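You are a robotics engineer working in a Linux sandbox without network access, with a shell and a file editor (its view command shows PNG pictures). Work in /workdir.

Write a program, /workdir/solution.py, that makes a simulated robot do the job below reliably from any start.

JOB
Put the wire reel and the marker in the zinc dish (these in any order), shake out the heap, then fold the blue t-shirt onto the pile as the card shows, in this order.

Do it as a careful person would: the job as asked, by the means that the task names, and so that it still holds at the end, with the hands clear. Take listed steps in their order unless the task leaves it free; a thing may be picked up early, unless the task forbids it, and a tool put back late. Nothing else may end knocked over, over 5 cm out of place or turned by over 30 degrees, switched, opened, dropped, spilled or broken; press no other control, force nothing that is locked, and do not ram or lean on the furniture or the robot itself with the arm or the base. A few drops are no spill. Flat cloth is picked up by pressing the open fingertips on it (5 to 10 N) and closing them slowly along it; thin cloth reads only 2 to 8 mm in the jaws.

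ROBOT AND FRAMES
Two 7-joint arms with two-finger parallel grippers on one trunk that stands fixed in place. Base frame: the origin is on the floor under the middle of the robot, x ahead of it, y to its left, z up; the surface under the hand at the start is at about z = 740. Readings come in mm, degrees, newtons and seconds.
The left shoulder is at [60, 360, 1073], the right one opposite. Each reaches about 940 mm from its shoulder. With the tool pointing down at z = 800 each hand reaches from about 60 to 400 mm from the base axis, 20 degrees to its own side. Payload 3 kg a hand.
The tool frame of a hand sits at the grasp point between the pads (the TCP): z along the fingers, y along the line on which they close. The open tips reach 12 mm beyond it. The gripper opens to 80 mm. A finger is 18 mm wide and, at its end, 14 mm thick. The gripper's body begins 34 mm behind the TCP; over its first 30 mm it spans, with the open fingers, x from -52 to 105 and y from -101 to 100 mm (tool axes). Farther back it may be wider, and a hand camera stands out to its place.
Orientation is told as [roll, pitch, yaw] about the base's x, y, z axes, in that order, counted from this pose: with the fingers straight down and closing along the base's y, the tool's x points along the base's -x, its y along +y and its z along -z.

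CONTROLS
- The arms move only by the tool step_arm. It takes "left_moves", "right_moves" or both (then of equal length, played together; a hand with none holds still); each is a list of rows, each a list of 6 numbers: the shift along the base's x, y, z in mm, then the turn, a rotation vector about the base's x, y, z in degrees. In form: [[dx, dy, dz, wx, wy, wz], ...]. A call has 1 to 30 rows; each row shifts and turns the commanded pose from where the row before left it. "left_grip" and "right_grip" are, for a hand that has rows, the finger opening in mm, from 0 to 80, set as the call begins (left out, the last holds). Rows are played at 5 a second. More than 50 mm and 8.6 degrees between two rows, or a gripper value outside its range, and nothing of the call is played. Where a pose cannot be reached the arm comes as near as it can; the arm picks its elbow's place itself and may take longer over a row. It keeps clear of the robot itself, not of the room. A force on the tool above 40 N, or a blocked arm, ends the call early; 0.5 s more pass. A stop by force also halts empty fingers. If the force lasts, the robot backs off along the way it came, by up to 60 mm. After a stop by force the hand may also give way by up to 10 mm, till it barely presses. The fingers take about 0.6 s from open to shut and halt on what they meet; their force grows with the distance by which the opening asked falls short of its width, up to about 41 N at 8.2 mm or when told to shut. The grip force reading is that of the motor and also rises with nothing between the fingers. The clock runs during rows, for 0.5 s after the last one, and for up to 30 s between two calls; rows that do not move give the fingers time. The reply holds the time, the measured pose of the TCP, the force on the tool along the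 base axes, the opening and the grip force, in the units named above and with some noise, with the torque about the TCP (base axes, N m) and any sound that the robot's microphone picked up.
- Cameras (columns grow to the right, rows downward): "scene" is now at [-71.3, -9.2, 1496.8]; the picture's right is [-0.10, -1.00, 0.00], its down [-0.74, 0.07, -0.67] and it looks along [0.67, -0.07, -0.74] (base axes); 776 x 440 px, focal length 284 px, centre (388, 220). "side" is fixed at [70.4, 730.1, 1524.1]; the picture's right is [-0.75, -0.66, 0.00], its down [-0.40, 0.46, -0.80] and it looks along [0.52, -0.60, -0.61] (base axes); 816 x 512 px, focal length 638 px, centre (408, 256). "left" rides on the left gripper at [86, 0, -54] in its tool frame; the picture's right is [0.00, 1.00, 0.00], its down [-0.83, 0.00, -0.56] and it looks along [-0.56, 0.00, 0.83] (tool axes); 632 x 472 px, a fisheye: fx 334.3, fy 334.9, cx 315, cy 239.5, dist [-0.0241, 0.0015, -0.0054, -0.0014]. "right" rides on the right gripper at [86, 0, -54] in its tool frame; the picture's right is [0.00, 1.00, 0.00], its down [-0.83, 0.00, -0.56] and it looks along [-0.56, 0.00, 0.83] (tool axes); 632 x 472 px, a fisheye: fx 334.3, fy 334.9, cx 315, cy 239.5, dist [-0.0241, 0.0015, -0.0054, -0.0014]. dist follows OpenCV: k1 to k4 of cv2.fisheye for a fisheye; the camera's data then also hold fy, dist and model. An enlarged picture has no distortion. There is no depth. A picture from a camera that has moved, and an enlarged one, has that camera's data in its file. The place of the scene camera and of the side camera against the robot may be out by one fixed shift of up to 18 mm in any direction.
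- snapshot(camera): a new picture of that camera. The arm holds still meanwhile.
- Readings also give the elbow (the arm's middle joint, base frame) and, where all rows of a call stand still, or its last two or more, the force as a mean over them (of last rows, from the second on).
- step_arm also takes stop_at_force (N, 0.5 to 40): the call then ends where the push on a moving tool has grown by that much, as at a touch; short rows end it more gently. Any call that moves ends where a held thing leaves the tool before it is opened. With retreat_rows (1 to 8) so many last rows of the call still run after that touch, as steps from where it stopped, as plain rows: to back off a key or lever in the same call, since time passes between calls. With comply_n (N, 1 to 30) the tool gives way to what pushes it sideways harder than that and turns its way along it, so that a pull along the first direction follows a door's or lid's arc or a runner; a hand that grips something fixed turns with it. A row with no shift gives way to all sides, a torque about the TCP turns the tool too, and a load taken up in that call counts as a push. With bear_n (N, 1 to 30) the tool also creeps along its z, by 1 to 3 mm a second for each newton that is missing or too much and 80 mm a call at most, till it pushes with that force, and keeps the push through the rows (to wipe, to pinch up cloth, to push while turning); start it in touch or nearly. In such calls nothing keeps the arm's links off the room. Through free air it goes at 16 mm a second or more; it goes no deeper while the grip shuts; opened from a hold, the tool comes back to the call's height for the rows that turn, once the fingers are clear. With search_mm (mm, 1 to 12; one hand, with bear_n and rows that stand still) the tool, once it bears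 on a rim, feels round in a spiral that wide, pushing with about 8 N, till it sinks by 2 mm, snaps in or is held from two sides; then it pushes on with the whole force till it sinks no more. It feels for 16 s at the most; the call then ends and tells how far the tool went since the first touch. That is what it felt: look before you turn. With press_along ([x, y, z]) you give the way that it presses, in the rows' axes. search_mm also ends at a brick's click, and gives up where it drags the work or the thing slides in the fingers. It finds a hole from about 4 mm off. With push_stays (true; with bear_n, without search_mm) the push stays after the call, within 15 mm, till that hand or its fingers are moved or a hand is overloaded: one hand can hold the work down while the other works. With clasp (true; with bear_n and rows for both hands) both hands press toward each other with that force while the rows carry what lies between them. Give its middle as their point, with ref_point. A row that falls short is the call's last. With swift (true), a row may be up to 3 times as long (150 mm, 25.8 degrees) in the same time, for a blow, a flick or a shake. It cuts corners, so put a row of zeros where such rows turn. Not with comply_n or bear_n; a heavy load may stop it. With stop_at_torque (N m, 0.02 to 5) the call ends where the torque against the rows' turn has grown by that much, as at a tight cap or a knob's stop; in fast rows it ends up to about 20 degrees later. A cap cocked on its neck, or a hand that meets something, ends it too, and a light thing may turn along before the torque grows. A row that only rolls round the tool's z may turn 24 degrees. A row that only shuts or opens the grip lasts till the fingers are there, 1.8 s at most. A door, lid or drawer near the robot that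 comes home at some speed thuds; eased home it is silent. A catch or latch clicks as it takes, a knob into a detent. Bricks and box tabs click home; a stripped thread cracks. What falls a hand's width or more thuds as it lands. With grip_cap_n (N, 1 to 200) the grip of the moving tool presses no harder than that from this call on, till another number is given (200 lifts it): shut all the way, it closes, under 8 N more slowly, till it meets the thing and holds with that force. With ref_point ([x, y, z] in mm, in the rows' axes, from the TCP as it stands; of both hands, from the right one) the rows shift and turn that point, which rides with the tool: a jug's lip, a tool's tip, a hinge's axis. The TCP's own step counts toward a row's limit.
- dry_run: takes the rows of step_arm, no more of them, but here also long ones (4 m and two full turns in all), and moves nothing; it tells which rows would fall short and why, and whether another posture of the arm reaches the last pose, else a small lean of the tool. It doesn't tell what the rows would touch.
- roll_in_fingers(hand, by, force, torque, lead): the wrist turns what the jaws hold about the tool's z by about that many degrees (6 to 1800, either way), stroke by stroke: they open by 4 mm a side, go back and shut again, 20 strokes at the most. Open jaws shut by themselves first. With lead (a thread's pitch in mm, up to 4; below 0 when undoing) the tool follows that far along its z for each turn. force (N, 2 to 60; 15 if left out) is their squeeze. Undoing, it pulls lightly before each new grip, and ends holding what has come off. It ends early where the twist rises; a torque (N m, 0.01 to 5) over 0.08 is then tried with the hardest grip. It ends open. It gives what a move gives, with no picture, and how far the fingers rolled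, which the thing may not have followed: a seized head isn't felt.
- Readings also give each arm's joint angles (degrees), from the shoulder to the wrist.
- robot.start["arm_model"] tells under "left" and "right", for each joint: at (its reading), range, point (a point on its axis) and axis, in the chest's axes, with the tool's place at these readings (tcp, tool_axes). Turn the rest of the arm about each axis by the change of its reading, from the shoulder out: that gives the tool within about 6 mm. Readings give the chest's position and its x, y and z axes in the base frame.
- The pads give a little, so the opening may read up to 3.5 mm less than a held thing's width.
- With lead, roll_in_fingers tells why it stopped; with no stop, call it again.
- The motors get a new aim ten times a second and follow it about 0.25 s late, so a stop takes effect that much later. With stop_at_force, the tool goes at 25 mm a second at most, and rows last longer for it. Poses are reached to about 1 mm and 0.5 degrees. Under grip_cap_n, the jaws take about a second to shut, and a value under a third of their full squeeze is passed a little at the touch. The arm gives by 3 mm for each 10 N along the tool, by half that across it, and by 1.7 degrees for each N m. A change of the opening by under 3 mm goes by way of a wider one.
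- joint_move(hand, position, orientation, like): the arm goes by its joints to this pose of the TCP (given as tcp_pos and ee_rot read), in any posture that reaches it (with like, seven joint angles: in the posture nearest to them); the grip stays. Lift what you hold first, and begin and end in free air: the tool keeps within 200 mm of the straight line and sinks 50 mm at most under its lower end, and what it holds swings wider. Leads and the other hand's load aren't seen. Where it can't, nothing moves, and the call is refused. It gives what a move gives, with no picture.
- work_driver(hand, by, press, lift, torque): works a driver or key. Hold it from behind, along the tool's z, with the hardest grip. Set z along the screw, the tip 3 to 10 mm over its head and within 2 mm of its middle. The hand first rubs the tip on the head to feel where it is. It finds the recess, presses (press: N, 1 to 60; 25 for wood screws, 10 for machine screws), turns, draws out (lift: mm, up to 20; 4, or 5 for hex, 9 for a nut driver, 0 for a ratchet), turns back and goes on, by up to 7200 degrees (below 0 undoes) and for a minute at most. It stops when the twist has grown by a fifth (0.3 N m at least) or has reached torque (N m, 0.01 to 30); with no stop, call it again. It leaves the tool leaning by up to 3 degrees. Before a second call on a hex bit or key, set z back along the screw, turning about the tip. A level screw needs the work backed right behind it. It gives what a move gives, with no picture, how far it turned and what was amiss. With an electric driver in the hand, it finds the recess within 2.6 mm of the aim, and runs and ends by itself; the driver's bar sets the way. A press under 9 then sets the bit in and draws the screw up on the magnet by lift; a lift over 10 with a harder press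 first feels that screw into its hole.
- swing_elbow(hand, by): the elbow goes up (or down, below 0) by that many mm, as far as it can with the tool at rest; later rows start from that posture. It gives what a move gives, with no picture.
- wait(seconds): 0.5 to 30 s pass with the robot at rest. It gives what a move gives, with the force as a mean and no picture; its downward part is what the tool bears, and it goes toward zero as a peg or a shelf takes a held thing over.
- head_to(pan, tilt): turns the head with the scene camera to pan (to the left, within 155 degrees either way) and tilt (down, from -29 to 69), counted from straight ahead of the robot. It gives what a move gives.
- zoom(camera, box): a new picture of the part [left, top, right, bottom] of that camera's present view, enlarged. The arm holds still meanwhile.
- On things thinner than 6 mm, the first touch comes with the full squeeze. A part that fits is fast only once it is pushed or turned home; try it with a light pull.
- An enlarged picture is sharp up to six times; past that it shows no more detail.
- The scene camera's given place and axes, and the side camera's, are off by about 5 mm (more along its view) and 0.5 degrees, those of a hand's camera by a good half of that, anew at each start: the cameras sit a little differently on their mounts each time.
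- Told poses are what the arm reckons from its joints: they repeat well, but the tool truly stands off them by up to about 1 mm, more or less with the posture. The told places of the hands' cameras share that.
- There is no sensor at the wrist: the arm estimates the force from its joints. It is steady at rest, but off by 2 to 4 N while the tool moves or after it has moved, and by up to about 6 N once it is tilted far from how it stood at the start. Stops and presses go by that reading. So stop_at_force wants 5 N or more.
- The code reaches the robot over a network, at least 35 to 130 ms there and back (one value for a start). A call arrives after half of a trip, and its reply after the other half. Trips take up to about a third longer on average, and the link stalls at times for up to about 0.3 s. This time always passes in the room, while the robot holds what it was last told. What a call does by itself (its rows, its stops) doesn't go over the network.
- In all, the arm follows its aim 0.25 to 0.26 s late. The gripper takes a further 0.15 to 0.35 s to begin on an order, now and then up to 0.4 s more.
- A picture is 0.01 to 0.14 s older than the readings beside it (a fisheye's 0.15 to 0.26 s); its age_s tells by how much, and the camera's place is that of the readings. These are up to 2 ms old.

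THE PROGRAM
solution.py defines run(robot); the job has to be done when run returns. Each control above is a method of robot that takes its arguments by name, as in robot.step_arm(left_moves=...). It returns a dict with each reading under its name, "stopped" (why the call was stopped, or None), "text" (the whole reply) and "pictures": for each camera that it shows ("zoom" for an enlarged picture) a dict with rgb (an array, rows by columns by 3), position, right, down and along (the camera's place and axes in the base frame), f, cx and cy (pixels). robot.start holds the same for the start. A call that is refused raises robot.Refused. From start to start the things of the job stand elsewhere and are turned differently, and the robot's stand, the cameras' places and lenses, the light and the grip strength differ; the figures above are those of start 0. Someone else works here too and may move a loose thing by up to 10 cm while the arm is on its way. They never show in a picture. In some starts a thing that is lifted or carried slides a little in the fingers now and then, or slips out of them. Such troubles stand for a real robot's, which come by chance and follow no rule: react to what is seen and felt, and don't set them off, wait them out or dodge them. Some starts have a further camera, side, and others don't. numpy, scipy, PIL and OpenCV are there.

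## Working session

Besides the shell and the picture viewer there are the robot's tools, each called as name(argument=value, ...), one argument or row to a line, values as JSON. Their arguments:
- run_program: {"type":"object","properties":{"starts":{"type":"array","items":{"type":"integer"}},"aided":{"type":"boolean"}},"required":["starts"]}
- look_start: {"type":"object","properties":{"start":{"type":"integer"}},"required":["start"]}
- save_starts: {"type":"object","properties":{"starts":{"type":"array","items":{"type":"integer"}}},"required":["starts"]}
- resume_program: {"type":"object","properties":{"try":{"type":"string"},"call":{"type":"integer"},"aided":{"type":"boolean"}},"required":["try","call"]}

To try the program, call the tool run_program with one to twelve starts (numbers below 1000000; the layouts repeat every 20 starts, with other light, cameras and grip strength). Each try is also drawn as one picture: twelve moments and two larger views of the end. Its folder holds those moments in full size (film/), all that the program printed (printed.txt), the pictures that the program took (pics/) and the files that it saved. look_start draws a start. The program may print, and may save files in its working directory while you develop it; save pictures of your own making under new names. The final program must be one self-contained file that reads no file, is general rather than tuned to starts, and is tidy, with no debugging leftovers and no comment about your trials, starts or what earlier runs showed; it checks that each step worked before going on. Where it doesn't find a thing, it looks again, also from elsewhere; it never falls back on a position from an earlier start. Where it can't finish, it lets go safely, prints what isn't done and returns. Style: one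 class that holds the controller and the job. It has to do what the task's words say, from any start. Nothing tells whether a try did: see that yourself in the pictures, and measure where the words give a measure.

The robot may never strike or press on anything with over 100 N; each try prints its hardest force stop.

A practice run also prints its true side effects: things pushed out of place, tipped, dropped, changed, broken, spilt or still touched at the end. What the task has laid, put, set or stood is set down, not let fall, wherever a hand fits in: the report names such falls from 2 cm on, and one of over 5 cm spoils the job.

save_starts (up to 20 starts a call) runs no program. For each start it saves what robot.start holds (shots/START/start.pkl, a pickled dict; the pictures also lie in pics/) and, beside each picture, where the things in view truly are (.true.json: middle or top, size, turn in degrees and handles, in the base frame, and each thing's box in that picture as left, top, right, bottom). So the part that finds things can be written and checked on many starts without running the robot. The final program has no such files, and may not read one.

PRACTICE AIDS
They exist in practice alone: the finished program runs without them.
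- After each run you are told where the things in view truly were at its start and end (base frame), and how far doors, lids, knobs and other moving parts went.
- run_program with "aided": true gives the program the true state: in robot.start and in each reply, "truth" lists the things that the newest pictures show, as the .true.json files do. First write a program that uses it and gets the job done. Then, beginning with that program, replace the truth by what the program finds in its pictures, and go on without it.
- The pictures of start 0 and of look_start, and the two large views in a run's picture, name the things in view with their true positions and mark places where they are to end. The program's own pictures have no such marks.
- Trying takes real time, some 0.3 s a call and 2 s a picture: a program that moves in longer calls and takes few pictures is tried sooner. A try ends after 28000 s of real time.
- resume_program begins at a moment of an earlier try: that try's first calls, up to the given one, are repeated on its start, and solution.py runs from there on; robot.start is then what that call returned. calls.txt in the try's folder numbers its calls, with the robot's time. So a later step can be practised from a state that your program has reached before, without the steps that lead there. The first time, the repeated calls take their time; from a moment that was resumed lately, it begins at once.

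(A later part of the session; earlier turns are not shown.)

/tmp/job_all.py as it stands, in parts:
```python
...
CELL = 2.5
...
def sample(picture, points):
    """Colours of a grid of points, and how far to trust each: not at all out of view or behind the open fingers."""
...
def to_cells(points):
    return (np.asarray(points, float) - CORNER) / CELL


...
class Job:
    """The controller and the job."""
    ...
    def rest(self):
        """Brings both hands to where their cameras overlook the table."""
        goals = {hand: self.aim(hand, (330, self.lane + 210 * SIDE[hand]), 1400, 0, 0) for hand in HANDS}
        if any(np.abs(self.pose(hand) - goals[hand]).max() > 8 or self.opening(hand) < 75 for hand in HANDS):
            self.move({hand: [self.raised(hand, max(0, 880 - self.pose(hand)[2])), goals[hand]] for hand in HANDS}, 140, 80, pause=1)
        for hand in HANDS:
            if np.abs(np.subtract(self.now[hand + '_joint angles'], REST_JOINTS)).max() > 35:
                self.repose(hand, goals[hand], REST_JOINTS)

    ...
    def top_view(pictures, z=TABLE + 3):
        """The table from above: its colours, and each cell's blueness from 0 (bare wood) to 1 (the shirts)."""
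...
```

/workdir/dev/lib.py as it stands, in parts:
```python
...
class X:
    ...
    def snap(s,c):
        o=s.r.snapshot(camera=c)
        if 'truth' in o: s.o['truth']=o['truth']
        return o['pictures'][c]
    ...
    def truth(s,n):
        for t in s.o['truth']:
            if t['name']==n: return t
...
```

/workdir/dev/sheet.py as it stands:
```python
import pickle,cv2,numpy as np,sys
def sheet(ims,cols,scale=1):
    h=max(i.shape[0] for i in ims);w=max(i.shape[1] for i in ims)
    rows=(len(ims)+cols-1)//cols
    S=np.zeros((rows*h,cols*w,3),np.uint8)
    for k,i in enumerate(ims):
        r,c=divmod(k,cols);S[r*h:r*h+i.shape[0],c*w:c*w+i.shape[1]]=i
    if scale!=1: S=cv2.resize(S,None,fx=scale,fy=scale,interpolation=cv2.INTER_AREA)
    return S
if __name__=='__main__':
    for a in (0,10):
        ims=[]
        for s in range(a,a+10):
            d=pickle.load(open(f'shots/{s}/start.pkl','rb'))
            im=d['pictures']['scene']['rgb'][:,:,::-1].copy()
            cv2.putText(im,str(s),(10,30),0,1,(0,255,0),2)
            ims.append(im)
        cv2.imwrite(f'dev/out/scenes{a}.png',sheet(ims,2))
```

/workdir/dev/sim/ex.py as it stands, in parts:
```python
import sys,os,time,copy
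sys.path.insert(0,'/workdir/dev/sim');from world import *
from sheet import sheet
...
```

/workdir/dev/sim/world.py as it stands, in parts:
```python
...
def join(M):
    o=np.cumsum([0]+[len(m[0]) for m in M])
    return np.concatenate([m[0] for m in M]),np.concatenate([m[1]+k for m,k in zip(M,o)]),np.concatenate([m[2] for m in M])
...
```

```bash
cd /workdir/dev; cat > dig.py <<'E'
import re,sys
for s in sys.argv[2:]:
    L=open(f'/workdir/runs/{sys.argv[1]}_start{s}/log.txt').read().split('\n');print('==',s,L[0][4:40]);t='';o=''
    for l in L[1:]:
        m=re.match(r'#(\d+) t([\d.]+)\|(\d+) (\S+) (\S+)',l)
        if m:
            t=f'#{m[1]}|{m[3]}';w=re.findall(r' w([\d.]+)',l)
            if m[4].startswith(('take_lowest','grab_heap','pinch')) and m[5]=='1' and float(w[0])<30 : o+=' w'+'/'.join(w)
            continue
        if l.startswith('   lowest'): x=re.findall(r'-?[\d.]+',l);o+=f' low{x[3]}({float(x[4]):.0f})'
        elif l.startswith('   diagonal'): x=l.split();o+=f' D{float(x[1]):.0f}/{int(x[2])//1000}'
        elif l.startswith('   fits'): x=re.sub(r', ',',',l).split();o+=f'\n {t} A{int(x[1])//1000} p{x[2]} c{x[4]}{x[5]} h{x[8]} b{x[10]}{x[11]}'
        elif l.startswith('     !'): o+=' !'+re.sub(r'the readings.*|; the comm.*|stopped in row|the ','',l[7:])[:40]
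        elif not l.startswith(('     shirt','   thing','   sag')): o+=' '+l.strip().replace(', ',',')[:110]
    print(o[1:])
E
python3 dig.py 018 1 7 15 17 0 8 2 3 5 10 18 4
```

```text
== 1 left [(200, 0)] 0 [{'left': 640}, {'
! 8 (right hand): force on tool changed b ! 8 (right hand): force on tool changed b
 #39|88 A34 p0 c[533,-152,97]14.0 h17.9 b[294,513,-82]21.1 w4.8 low1231(1) w0.3 low1227(1) w1.9 ! 1 (right hand): held thing left tool low706(3) w0.0 low706(3) w0.0 low706(3) w0.0 FAILED the lowest point of the shirt could not be grasped
 #90|1175 A62 p3 c[681,-45,204]7.7 h10.9 b[-7,97,-6]17.7 w0.0 w6.4 low1242(1) w2.6 low906(15) w2.6 D712/182
 #131|2058 A192 p0 c[601,-238,135]1.5 h12.8 b[81,232,-40]17.6 w2.2/2.9 shoulders 200 0 45 277038 3
 #145|2313 A172 p700 c[656,58,254]7.1 h9.9 b[491,-623,89]13.1 w0.0 w0.0 w3.8 low1158(3) w0.0 low1154(3) w0.0 low1157(3) w0.0 FAILED the lowest point of the shirt could not be grasped
 #191|2894 A55 p225 c[625,226,257]7.2 h17.0 b[386,-448,79]21.1 w0.0 w7.7 low1229(2) w3.2 low950(1) w2.2 D664/195
 #231|3698 A214 p0 c[667,-217,135]3.1 h11.3 b[997,-36,-176]16.1 w1.6/2.9 ! 3 (left hand): held thing left tool FAILED the shirt slipped out or the hand met something
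 #243|3937 A76 p33 c[555,-247,92]7.6 h14.9 b[477,-696,88]19.1 w0.0 w3.2 low928(0) w2.9 TIMEOUT 
== 7 right [(170, 0)] 0 [{'left': 640}, {
! 8 (right hand): force on tool changed b ! 8 (right hand): force on tool changed b
 #39|87 A32 p0 c[541,-152,96]14.3 h22.7 b[326,520,-85]21.5 w7.6 low1224(1) w4.2 low965(1) w3.6 D652/123 low941(2) w4.0 D673/143 low950(0) w2.6 D669/151
 #109|1963 A132 p0 c[532,-225,134]6.9 h10.8 b[-21,-296,36]14.1 w0.0 w0.0 w6.8 low1196(2) w4.8 low962(3) w3.2 D653/152
 #156|2877 A157 p0 c[392,320,236]6.3 h10.5 b[89,337,-54]13.7 w0.0 w0.0 w4.0 low1240(1) w7.0 low976(1) w3.4 D636/144 low945(0) w6.8 D671/139 low960(1) w3.4 TIMEOUT 
== 15 left [(215, 0)] 90 [{'left': 230, 'r
! 8 (right hand): force on tool changed b ! 8 (right hand): force on tool changed b
 #39|88 A33 p0 c[531,-153,95]14.2 h21.2 b[311,517,-84]21.0 w7.2 low1215(1) w2.9 low896(0) w2.5 D716/84 low912(0) w2.2 D706/214
 #94|1610 A221 p544 c[656,-226,139]2.0 h12.5 b[114,221,-37]17.5 w3.5/3.0 shoulders 215 0 41 279333 487
 #109|1979 A292 p0 c[256,-148,9]8.0 h8.2 b[193,19,-1]11.5 w0.0 w0.0 w4.3 low1238(0) w2.5 low905(1) w3.1 D709/177
 #157|2719 A172 p0 c[546,-241,135]1.9 h9.5 b[986,-121,-186]12.6 w3.3/2.1 shoulders 215 0 45 250425 211
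 #172|3139 A250 p0 c[290,118,2]8.7 h4.8 b[172,90,-8]9.8 w0.0/0.0
 #180|3231 A250 p0 c[290,116,2]8.7 h4.8 b[172,91,-8]9.8 w0.0/0.0
 #188|3294 A249 p0 c[290,109,3]8.7 h4.5 b[171,92,-9]9.8 w0.0/0.0
 #196|3319 A249 p0 c[289,113,2]8.6 h4.8 b[171,91,-8]10.1 w0.0/0.0 FAILED the shirt does not lie flat 
== 17 right [(140, 0)] 90 [{'left': 640}, 
! 8 (right hand): force on tool changed b ! 8 (right hand): force on tool changed b
 #39|89 A31 p0 c[536,-144,96]14.1 h25.0 b[327,531,-85]21.3 w6.7 low1250(1) w6.7 low1011(1) w2.8 D601/110 low935(0) w3.6 D683/201
 #94|1907 A201 p0 c[588,253,230]1.4 h10.9 b[988,110,-178]14.8 w3.1/0.0
 #102|2031 A198 p0 c[587,252,229]2.1 h11.1 b[986,80,-178]15.4 w2.8/0.0
 #110|2125 A200 p0 c[587,254,230]2.5 h10.8 b[988,76,-178]15.0 w2.8/0.0
 #118|2210 A200 p0 c[588,254,229]2.8 h10.9 b[988,77,-178]14.9 w3.1/0.0
 #126|2297 A201 p0 c[589,255,230]2.4 h10.9 b[988,81,-178]15.0 w3.1/0.0
 #134|2392 A201 p0 c[590,254,229]2.4 h11.0 b[988,79,-178]15.0 w3.1/0.0
 #142|2489 A199 p0 c[586,254,229]2.9 h10.9 b[987,75,-179]15.1 w3.9/0.0 FAILED the shirt does not lie flat 
== 0 left [(250, 0)] 0 [{'left': 640}, {'
! 7 (right hand): force on tool changed b ! 8 (right hand): force on tool changed b
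 #39|88 A33 p0 c[542,-248,96]14.1 h26.3 b[-195,115,-28]25.0 w6.2 low1224(0) w3.4 low1026(0) w3.1 D588/103 low1008(0) w5.2 D605/96 low1060(0) w3.9 !left hand out of reach, approached as fa FAILED the shirt slipped out or the hand met something
 #105|2287 A68 p0 c[587,-10,169]11.1 h15.6 b[-109,91,-14]18.7 w0.0 w0.0 w9.6 low1259(5) w0.0 low1255(7) w0.0 low1255(7) w2.9 low921(1) w3.4 D692/177
 #169|3430 A183 p0 c[411,-366,89]10.2 h9.7 b[207,-346,70]11.7 w0.0 w0.0 w6.0 low1234(0) w3.9 low987(1) w3.6 D628/163 TIMEOUT 
== 8 right [(200, 25)] 0 [{'left': 230, '
! 8 (right hand): force on tool changed b ! 8 (right hand): force on tool changed b
 #39|83 A35 p0 c[543,-251,97]14.0 h22.7 b[-560,-2,8]25.0 w6.7 low1220(0) w4.8 low972(1) w4.2 D642/118 low939(1) w6.4 D676/130 low973(1) w3.5 D649/134
 #110|1980 A145 p0 c[562,116,207]6.0 h10.5 b[44,298,-48]14.5 w0.0 w0.0 w4.9 ! 4 (left hand): force on tool passed its FAILED the shirt slipped out or the hand met something ! 2 (right hand): force on tool passed it
 #131|2197 A83 p0 c[524,52,191]5.4 h13.5 b[-128,-194,23]17.0 w0.0 w0.0 w6.2 low1099(0) w3.2 low908(0) w2.1 D712/191
 #178|3028 A131 p77 c[554,-63,195]2.7 h15.2 b[9,-429,47]17.2 w2.5/2.1 shoulders 200 25 -15 283734 601
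 #193|3291 A296 p0 c[393,243,-78]8.4 h9.3 b[229,-9,0]11.1 w0.0 w0.0 w3.6 low1252(0) w5.5 low1088(1) w5.7 low1045(1) w4.2 TIMEOUT 
== 2 left [(170, 0)] 90 [{'left': 640}, {
! 8 (right hand): force on tool changed b ! 8 (right hand): force on tool changed b
 #39|85 A38 p0 c[501,57,276]12.2 h22.7 b[444,-634,-267]20.6 w6.0 low1265(4) w0.0 low1266(3) w0.0 low1264(4) w0.0 FAILED the lowest point of the shirt could not be grasped
 #74|1196 A55 p0 c[522,20,76]7.1 h16.5 b[530,719,-95]18.8 w0.0 w0.0 w10.0 low1158(1) w2.6 low912(1) w2.8 D701/163
 #120|2196 A200 p628 c[609,234,230]1.3 h10.6 b[1007,26,-183]15.4 w3.2/3.0 shoulders 170 0 -50 271548 552
 #135|2470 A263 p0 c[692,-230,96]8.8 h8.7 b[191,-28,0]12.3 w0.0 w0.0 w4.8 low1234(0) w4.4 low1066(0) w3.8 low1042(0) w4.4 low1034(0) w4.4 D586/127
 #201|3912 A96 p0 c[449,241,238]8.4 h11.2 b[10,-308,57]14.7 w0.0 w0.0 w3.6 low1164(1) w4.8 TIMEOUT 
== 3 right [(215, 0)] 90 [{'left': 640}, 
! 8 (right hand): force on tool changed b ! 8 (right hand): force on tool changed b
 #39|89 A37 p0 c[499,54,275]12.2 h16.9 b[-678,-906,-449]25.0 w6.2 low1273(1) w0.0 low1273(1) w0.0 low1269(1) w0.0 FAILED the lowest point of the shirt could not be grasped
 #73|1149 A57 p384 c[558,-228,89]9.7 h17.4 b[433,462,-87]18.8 w0.0 w3.6 low1074(2) w0.0 low1091(0) w5.2 low937(0) w4.2 D678/135 low920(1) w2.9 D693/147 low912(2) w4.5 D700/151
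 #159|2835 A150 p332 c[549,-47,146]4.7 h10.8 b[-65,292,-30]14.1 w0.0 w0.0 w4.4 low1190(1) w2.6 low922(0) w2.5 D691/113 low902(2) w3.1 D708/189
 #225|3918 A221 p611 c[632,-235,136]1.6 h11.2 b[995,-71,-179]15.9 w0.0/0.0
 #233|3992 A221 p639 c[631,-233,137]1.2 h11.2 b[994,-66,-179]15.9 w2.2/3.2 shoulders 215 0 43 264618 443 TIMEOUT 
== 5 left [(140, 0)] 0 [{'left': 230, 'ri
! 8 (right hand): force on tool changed b ! 7 (right hand): force on tool changed b
 #39|87 A38 p0 c[501,52,275]12.1 h20.0 b[-858,-559,-383]25.0 w4.8 low1273(1) w2.2 low896(0) w2.6 D722/207
 #73|1126 A222 p0 c[659,-214,138]1.4 h12.3 b[104,216,-37]17.7 w0.0/3.3
 #81|1223 A221 p0 c[658,-216,140]1.4 h12.5 b[377,-442,76]15.4 w0.0/3.3
 #89|1331 A222 p0 c[661,-219,141]1.6 h12.1 b[364,-435,74]15.5 w0.0/3.3
 #98|1426 A221 p0 c[664,-218,142]2.1 h11.8 b[372,-442,75]15.4 w0.0/3.3
 #106|1534 A221 p0 c[665,-220,142]2.5 h11.5 b[1013,-40,-176]16.7 w0.0/3.3
 #114|1639 A221 p0 c[666,-222,142]2.8 h11.6 b[61,72,-13]15.6 w0.0/3.3
 #122|1741 A220 p0 c[668,-223,142]2.8 h11.6 b[61,79,-14]15.6 w0.0/3.3 FAILED the shirt does not lie flat 
== 10 right [(250, 0)] 0 [{'left': 640}, {
! 8 (right hand): force on tool changed b ! 8 (right hand): force on tool changed b
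 #39|88 A40 p0 c[505,56,-83]12.2 h25.0 b[-700,-1226,-387]25.0 w5.2 low1279(0) w2.6 low927(11) w3.7 D688/193
 #76|1236 A222 p470 c[650,218,223]1.6 h12.5 b[103,-222,37]17.5 w2.2/5.9 shoulders 250 0 -43 293256 479
 #90|1663 A281 p0 c[315,134,-5]9.6 h5.9 b[214,-3,-1]9.0 FLAT [214,-3,-1] fold [[208,640],[66,640]] w0.0 fold [[-228,640],[-46,640]] w0.0 fold [[294,200],[-20,200]] w3.0 fold [[-298,190],[24,190]] w3.3 widths left [0,0,84,98,102,104,106,110,114,114,114,116,134,168,196,164] widths right [0,0,106,124,128,130,132,134,126,146,176,200,216,232,240,132] w0.0 w0.0 w0.0/0.0 packet 651.06 [-241,115] [194,663] pile [463,-580] [342,270] 0.0 pile [462,-580] [341,272] 0.57 ! 4 (right hand): force on tool passed it pile [465,-375] [340,270] 0.0 w0.0/0.0 pile [460,-375] [328,260] 0.0 pile [463,-581] [327,261] 2.02 
== 18 left [(200, 25)] 90 [{'left': 640}, 
! 8 (right hand): force on tool changed b ! 8 (right hand): force on tool changed b
 #39|89 A41 p0 c[502,-46,-86]12.3 h16.9 b[-840,-915,-392]25.0 w5.2 low1270(0) w0.0 low1269(0) w1.6 FAILED the shirt slipped out or the hand met something
 #65|1114 A64 p0 c[469,-77,19]7.4 h13.3 b[-33,-107,0]18.4 w0.0 w6.4 low1010(0) w3.8 D603/161
 #93|1805 A183 p729 c[556,-128,140]1.4 h10.3 b[324,-381,82]15.2 w3.2/3.2 shoulders 200 25 40 274410 537
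 #108|2132 A286 p0 c[872,-56,171]10.1 h7.6 b[174,35,-1]11.1 w1.7/2.9
 #122|2456 A281 p763 c[862,-65,176]5.9 h10.6 b[936,-18,-179]10.3 w0.0/0.0
 #130|2498 A280 p762 c[857,-64,176]5.8 h10.5 b[155,-7,-2]12.5 w0.0 w0.0 w4.4 low1253(1) w3.1 low899(1) w2.5 D715/144 low917(2) w2.7 D696/93 low898(0) w2.5 D713/195
 #213|3982 A207 p204 c[634,-225,138]1.4 h12.3 b[1011,-53,-179]14.7 w2.2/3.1 shoulders 200 25 42 261018 507 TIMEOUT 
== 4 right [(200, 0)] 90 [{'left': 230, '
! 8 (right hand): force on tool changed b ! 8 (right hand): force on tool changed b
 #40|89 A34 p0 c[535,-348,97]13.6 h22.7 b[-547,-1491,-377]25.0 w6.6 low1245(3) w7.9 low1015(1) w4.0 D601/114 low964(1) w5.3 D648/145 low969(1) w3.0 D648/136
 #109|2345 A125 p0 c[510,166,224]5.0 h11.5 b[17,-339,46]14.7 w0.0 w0.0 w5.6 low1204(1) w4.0 low956(3) w5.9 D656/133 low937(1) w2.6 D680/137 low928(0) w4.6 D689/142
 #192|3870 A138 p0 c[402,-387,125]5.8 h10.9 b[8,211,-45]16.1 w0.0 w0.0 w5.3 low1061(1) w5.9 TIMEOUT 
```

```bash
cd /workdir/dev; cat > rv.py <<'E'
"""pictures of a real run by call number"""
import sys,re,glob;sys.path.insert(0,'/workdir/dev/sim');sys.path.insert(0,'/workdir/dev')
from ex import *
from cam import load as _load
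def ld(p):
    c=_load(p)
    if 'dist' in c: c['dist']=np.array(c['dist'])
    return c
class Run:
    def __init__(s,n,st=None):
        s.d=f'/workdir/runs/{n:03d}_start{st}' if st is not None else '/workdir/runs/'+n;s.L=open(s.d+'/log.txt').read().split('\n');s.snap={};s.truth={};cnt={};t=None;s.st=st
        for i,l in enumerate(s.L):
            m=re.match(r'#(\d+) \S+ (\S*) snapshot (\w+)',l)
            if m:
                P=[p for p in sorted(glob.glob(f'{s.d}/pics/*_{m[3]}.png')) if '/000_' not in p];k=cnt.get(m[3],0);cnt[m[3]]=k+1
                if k<len(P): s.snap[int(m[1])]=(m[2],m[3],P[k])
                if s.L[i+1].startswith('     shirt'): t=np.array([x.split(',') for x in s.L[i+1].split()[1:6]],float)
                s.truth[int(m[1])]=t
    def looks(s): return [k for k,v in s.snap.items() if v[0].startswith('overlook<look') and v[1]=='right']
    def pics(s,k): return [ld(s.snap[j][2]) for j in ((k-1,k) if s.snap[k][0].startswith('overlook') else (k,))]
    def top(s,k,z=743): return Job.top_view(s.pics(k),z)
    def img(s,k,x=(200,960),y=(-450,450),scale=1,z=743,marks=True,pts=()):
        c,b=s.top(k,z);c=c*(135/np.median(c[(abs(b)<.1)&(c[...,0]>5),0]));im=(255*np.clip(c[:,:,::-1]/200.,0,1)**.62).astype(np.uint8)
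        a,b_=to_cells([x[0],y[0]]).astype(int),to_cells([x[1],y[1]]).astype(int);im=np.ascontiguousarray(im[a[0]:b_[0],a[1]:b_[1]][::-1,::-1]);im=cv2.resize(im,None,fx=scale,fy=scale,interpolation=cv2.INTER_CUBIC if scale>1 else cv2.INTER_AREA)
        f=lambda p:(int((y[1]-p[1])/CELL*scale),int((x[1]-p[0])/CELL*scale))
        if marks and s.truth[k] is not None:
            for p,col in zip(s.truth[k],[(0,255,0)]*2+[(0,255,255)]*2+[(0,0,255)]): cv2.circle(im,f(p),2,col,-1)
        for p in pts: cv2.drawMarker(im,f(p),(255,0,255),0,7,1)
        cv2.putText(im,f'{s.st}#{k}',(2,12),0,.45,(0,0,0),1);return im
def out(ims,cols,name='a'): cv2.imwrite(f'/workdir/dev/out/{name}.png',sheet(ims,cols))
E
cat > /tmp/t.py <<'E'
from rv import *
ims=[]
for st,ks in((15,(109,172)),(8,(193,)),(2,(135,)),(10,(90,)),(18,(108,122)),(1,(145,)),(3,None)):
    r=Run(18,st)
    for k in ks or r.looks()[-1:]: ims.append(r.img(k,scale=1.15))
out(ims,3)
E
PYTHONPATH=. python3 /tmp/t.py
```

```text
Traceback (most recent call last):
  File "/tmp/t.py", line 1, in <module>
    from rv import *
  File "/workdir/dev/rv.py", line 3, in <module>
    from ex import *
  File "/workdir/dev/sim/ex.py", line 2, in <module>
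    sys.path.insert(0,'/workdir/dev/sim');from world import *
                                          ^^^^^^^^^^^^^^^^^^^
  File "/workdir/dev/sim/world.py", line 2, in <module>
    import numpy as np,cv2,json,pickle,os,sys
ModuleNotFoundError: No module named 'cv2'
```

View /workdir/dev/out/a.png

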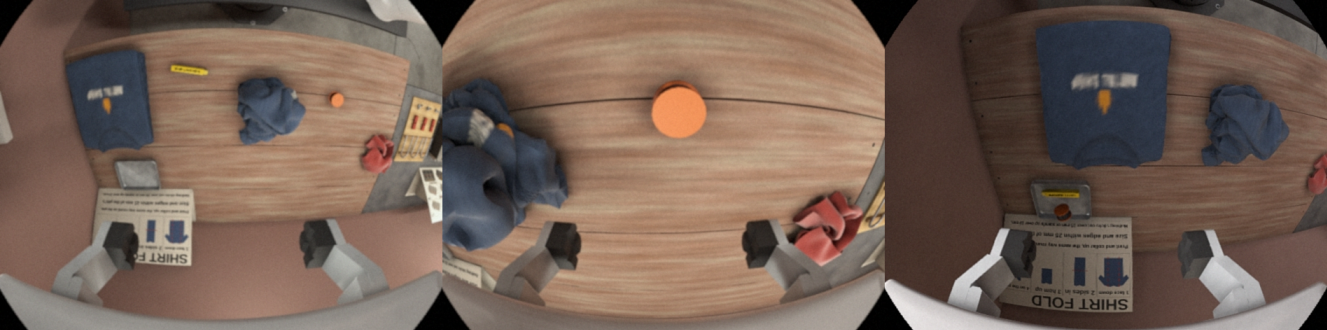

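```bash
cd /workdir/dev; cat > t.sh <<'E'
#!/bin/bash
cd /workdir/dev; (echo "from rv import *"; cat) > /workdir/dev/_t.py; OMP_NUM_THREADS=1 python3 _t.py
E
chmod +x t.sh; tail -n +2 /tmp/t.py | ./t.sh
```

```text
(no output)
```

View /workdir/dev/out/a.png

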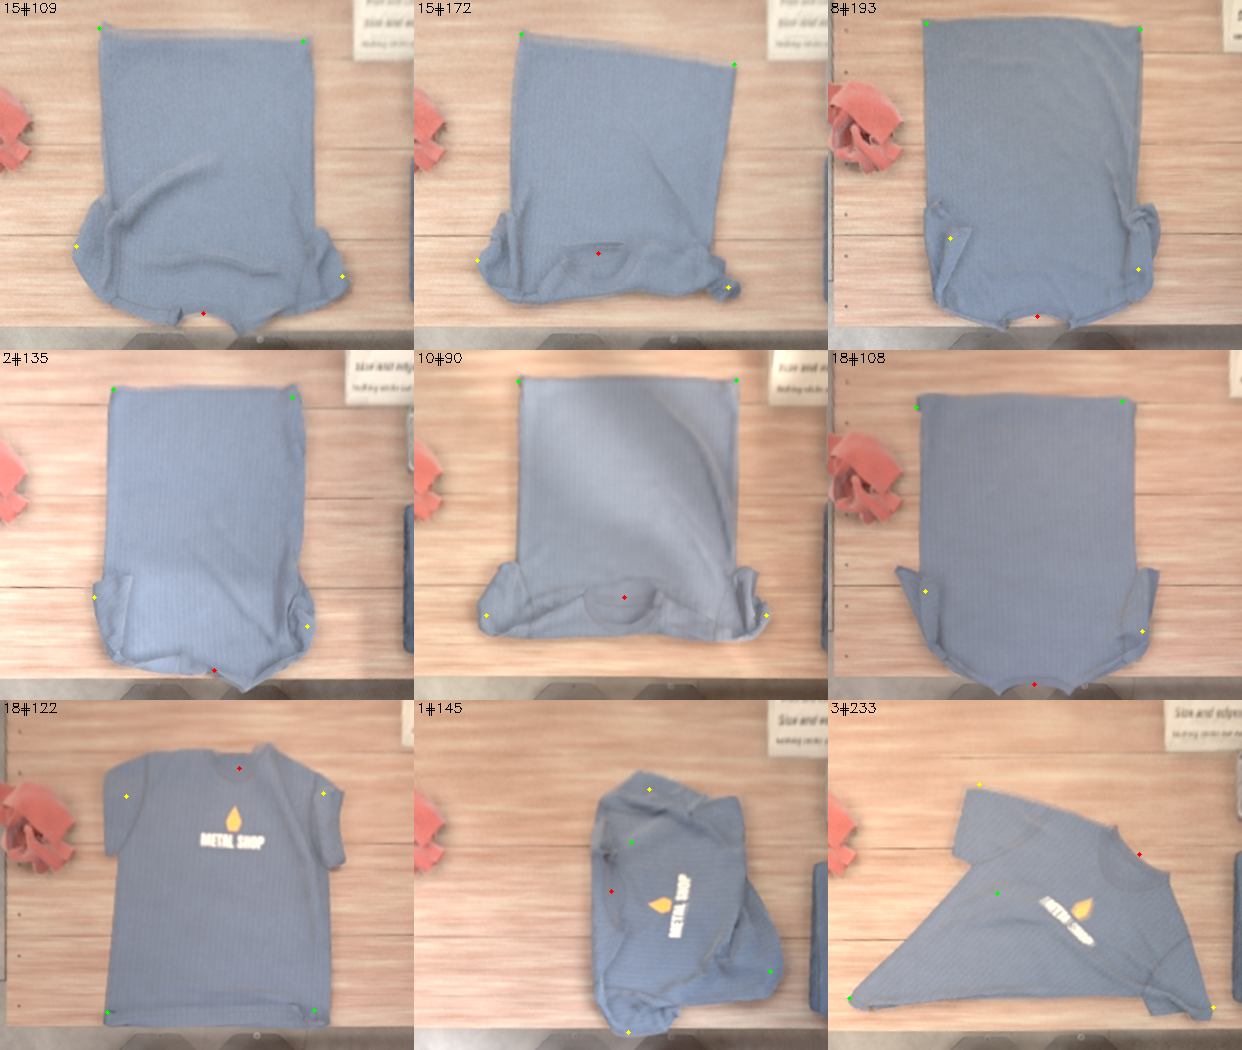

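```bash
cd /workdir/dev; ./t.sh <<'E'
ims=[]
for st in (1,7,15,17,0,8,2,3,5,10,18,4):
    r=Run(18,st)
    for k,v in r.snap.items():
        if v[0].startswith('front_view<open_in_air'):
            i=[n for n,l in enumerate(r.L) if l.startswith(f'#{k} ')][0];d=[l for l in r.L[i:i+4] if 'diagonal' in l][0].split()
            Y,Z=np.meshgrid(np.arange(420,-420,-5.5),np.arange(1470,880,-5.5));c=ld(v[2]);P_=np.dstack([Y*0+520,Y-(70 if st==4 else 0),Z]);im=sample(c,P_)[0];im=(255*np.clip(im[:,:,::-1]/np.percentile(im,80),0,1)**.55).astype(np.uint8).copy()
            cv2.putText(im,f'{st}#{k} {float(d[1]):.0f} {int(d[2])//1000}',(2,104),0,.4,(0,0,0),1);ims.append(im)
out(ims,8)
E
```

```text
(no output)
```

View /workdir/dev/out/a.png

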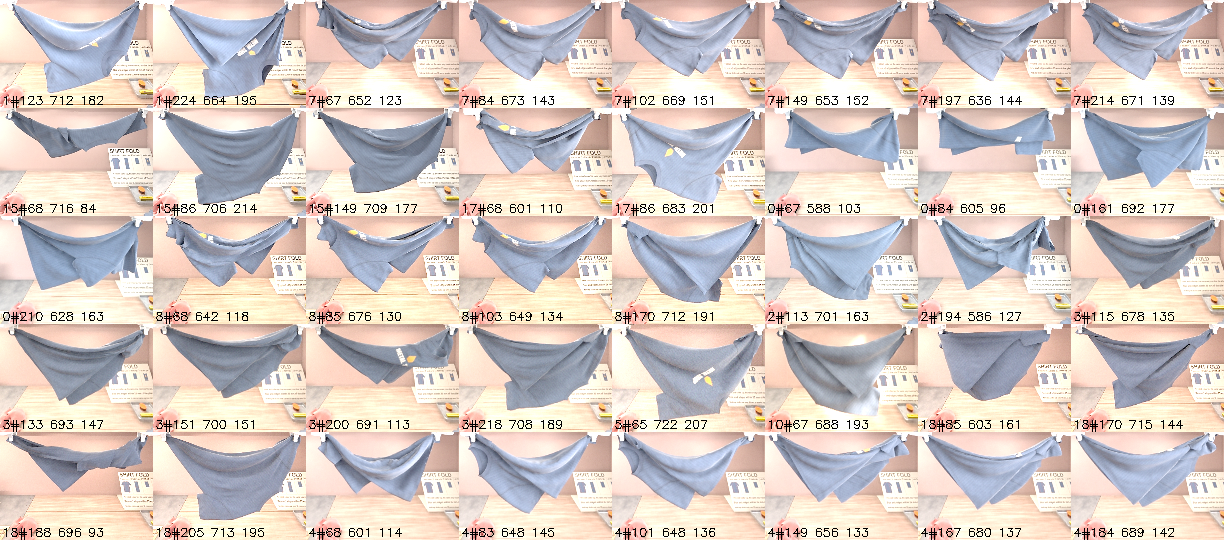

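```bash
cd /workdir/dev; ./t.sh <<'E'
ims=[]
for st,ks in ((7,(109,156)),(8,(110,178)),(4,(109,192)),(3,(159,)),(0,(169,)),(2,(201,120)),(18,(93,213)),(1,(131,231)),(15,(94,157)),(17,(94,)),(5,(73,)),(10,(76,)),(0,(-1,))):
    r=Run(18,st)
    for k in ks:
        if k>0: ims.append(r.img(k,x=(220,860),scale=.72))
out(ims,5)
E
```

```text
(no output)
```

View /workdir/dev/out/a.png

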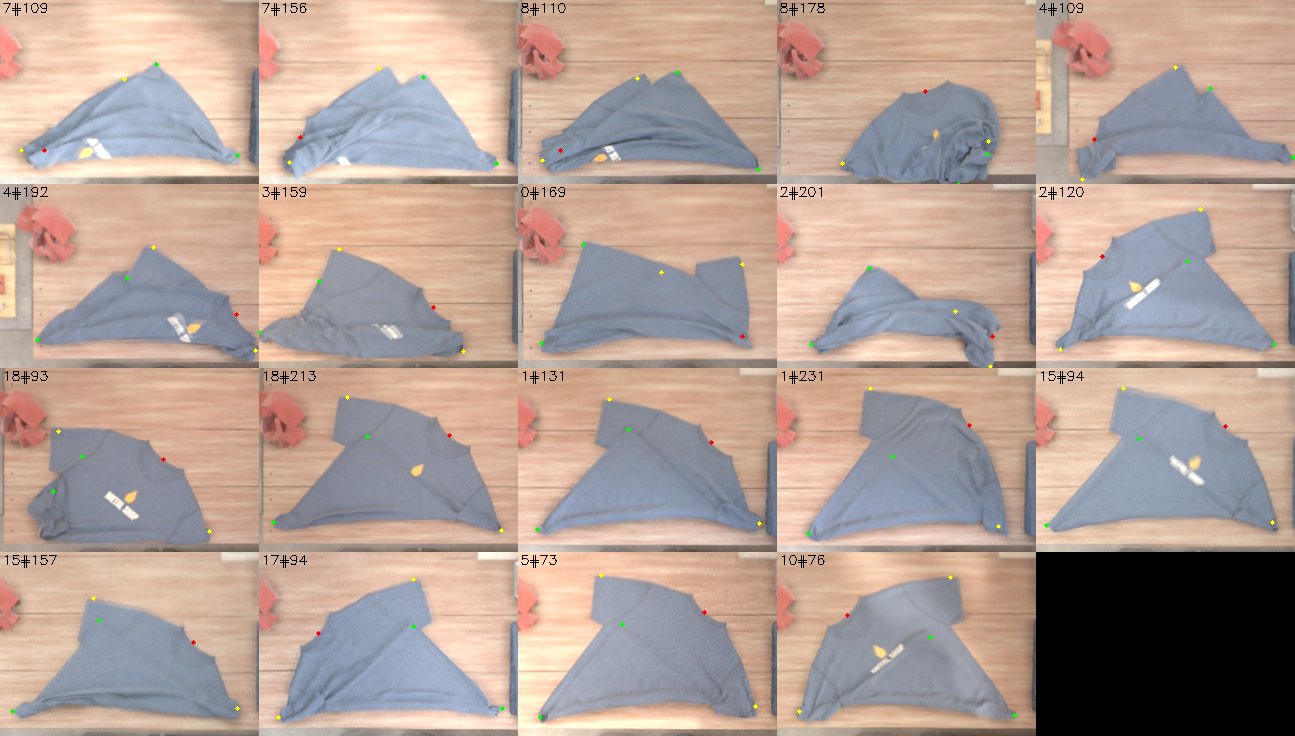

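```bash
cd /workdir/dev; ./t.sh <<'E'
r=Run(18,10);ims=[r.img(k,x=(220,940),y=(-380,380),scale=1.05) for k in r.looks()[2:]]
print(r.looks());out([ims[i] for i in (0,2,3,4,5,6,7,8)],4)
E
grep -v 'snapshot\|shirt ' ../runs/018_start10/log.txt | sed 's/ q\[[^]]*\]//g; s/, /,/g' | sed -n '/FLAT/,/widths left/p' | grep pinch | cut -c1-120; for s in 17 5; do grep -A0 'pinch<' ../runs/018_start$s/log.txt | sed 's/ q\[[^]]*\]//g; s/, /,/g' | head -3 | cut -c1-150; done;  grep -A0 'pinch<pinch_m' ../runs/018_start3/log.txt | sed 's/ q\[[^]]*\]//g; s/, /,/g' | head -6 | cut -c1-150; grep -A0 'pinch<pinch_m' ../runs/018_start15/log.txt | sed 's/ q\[[^]]*\]//g; s/, /,/g' | head -9 | cut -c1-150
```

```text
[39, 76, 90, 98, 106, 115, 124, 137, 145, 165]
#91 t147.4|1673 pinch<turn_over 8  l:856,198,768 F-1,1,-1 w36.3 r[16,-3,-91]
#92 t148.4|1686 pinch<turn_over 2  l:858,197,763 F-1,0,0 w36.3 r[16,-3,-91]
#93 t150.7|1713 pinch<turn_over 1  l:860,197,758 F0,0,6 w0.0 r[16,-3,-91]
#99 t159.2|1762 pinch<turn_over 8  r:852,-238,766 F0,-1,1 w35.5 r[-14,-2,90]
#100 t160.3|1772 pinch<turn_over 2  r:852,-237,762 F-2,0,2 w35.5 r[-14,-2,90]
#101 t162.3|1794 pinch<turn_over 1  r:855,-237,757 F-1,-2,6 w0.0 r[-14,-2,90]
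#107 t169.8|1837 pinch<turn_over 7  l:418,289,761 F-2,0,2 w35.9 r[0,0,-90]
#108 t170.8|1848 pinch<turn_over 2  l:418,289,758 F-2,0,2 w35.9 r[0,0,-90]
#109 t172.7|1872 pinch<turn_over 1  l:418,288,757 F-4,0,7 w3.0 r[0,0,-90]
#116 t183.3|1972 pinch<turn_over 7  r:401,-303,760 F-1,1,0 w35.5 r[0,0,90]
#117 t184.3|1982 pinch<turn_over 2  r:401,-303,756 F-1,-2,3 w35.5 r[0,0,90]
#118 t186.5|2010 pinch<turn_over 1  r:402,-303,756 F-2,0,8 w3.3 r[0,0,89]
#95 t133.5|1915 pinch<pinch_mirrored 8  l:448,304,761 F-1,-1,0 w43.7 r[0,0,-20] r:661,122,764 F1,-1,2 w43.7 r[-6,-1,120]
#96 t134.4|1926 pinch<pinch_mirrored 2  l:448,304,756 F-2,-2,1 w43.7 r[0,0,-20] r:661,122,760 F0,0,2 w43.7 r[-6,-1,120]
#97 t140.0|1992 pinch<pinch_mirrored 1  l:449,303,755 F-2,0,7 w3.1 r[0,0,-20] r:662,123,756 F-2,-1,7 w0.0 r[-6,-1,120]
#74 t109.5|1139 pinch<pinch_mirrored 8  l:712,-74,765 F0,1,1 w44.0 r[10,-2,-112] r:527,-284,759 F-2,1,1 w44.0 r[0,0,28]
#75 t110.5|1148 pinch<pinch_mirrored 2  l:713,-74,762 F1,0,0 w44.0 r[10,-2,-112] r:527,-284,755 F-2,0,1 w44.0 r[0,0,28]
#76 t112.1|1175 pinch<pinch_mirrored 1  l:713,-75,756 F0,2,5 w0.0 r[10,-2,-112] r:527,-284,755 F-2,-1,6 w3.3 r[0,0,29]
#226 t318.2|3924 pinch<pinch_mirrored 8  l:720,-21,763 F0,0,1 w43.9 r[4,0,-114] r:423,-331,760 F0,1,2 w43.9 r[0,0,26]
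#227 t319.2|3932 pinch<pinch_mirrored 2  l:721,-21,759 F-1,0,2 w43.9 r[4,0,-114] r:422,-331,758 F0,0,0 w43.9 r[0,0,26]
#228 t321.5|3956 pinch<pinch_mirrored 1  l:721,-21,755 F-1,2,6 w0.0 r[4,0,-114] r:423,-331,754 F-1,1,6 w0.0 r[0,0,26]
--
#234 t330.7|4006 pinch<pinch_mirrored 8  l:716,-17,762 F0,-1,0 w43.9 r[4,0,-113] r:422,-333,760 F1,2,-1 w43.9 r[0,0,27]
#235 t331.6|4016 pinch<pinch_mirrored 2  l:716,-17,757 F-1,-1,3 w43.9 r[4,0,-113] r:422,-333,755 F1,2,0 w43.9 r[0,0,27]
#95 t131.7|1617 pinch<pinch_mirrored 8  l:732,-8,763 F1,0,-1 w44.0 r[6,-1,-111] r:451,-334,760 F2,-1,1 w44.0 r[0,0,29]
#96 t132.6|1630 pinch<pinch_mirrored 2  l:733,-8,758 F0,0,1 w44.0 r[6,-1,-111] r:451,-333,755 F2,0,1 w44.0 r[0,0,29]
#97 t138.2|1734 pinch<pinch_mirrored 1  l:734,-9,756 F-2,0,8 w3.5 r[6,-1,-111] r:452,-333,755 F2,-1,4 w3.0 r[0,0,29]
--
#158 t234.5|2737 pinch<pinch_mirrored 8  l:638,-30,760 F0,1,0 w44.0 r[0,0,-115] r:333,-334,763 F2,0,1 w44.0 r[4,11,26]
#159 t235.5|2749 pinch<pinch_mirrored 2  l:637,-30,755 F1,-2,2 w44.0 r[0,0,-115] r:333,-334,761 F2,1,2 w44.0 r[4,11,26]
#160 t239.2|2805 pinch<pinch_mirrored 1  l:637,-31,754 F-1,0,7 w3.3 r[0,0,-115] r:332,-334,757 F1,-1,8 w2.1 r[4,11,26]
--
#173 t263.7|3149 pinch<pinch_mirrored 8  l:286,291,772 F0,-1,-1 w44.0 r[-22,-4,-118] r:224,-135,766 F1,-2,1 w44.0 r[9,8,102]Traceback (most recent call last):
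  File "/workdir/dev/_t.py", line 3, in <module>
    print(r.looks());out([ims[i] for i in (0,2,3,4,5,6,7,8)],4)
                          ~~~^^^
IndexError: list index out of range
```

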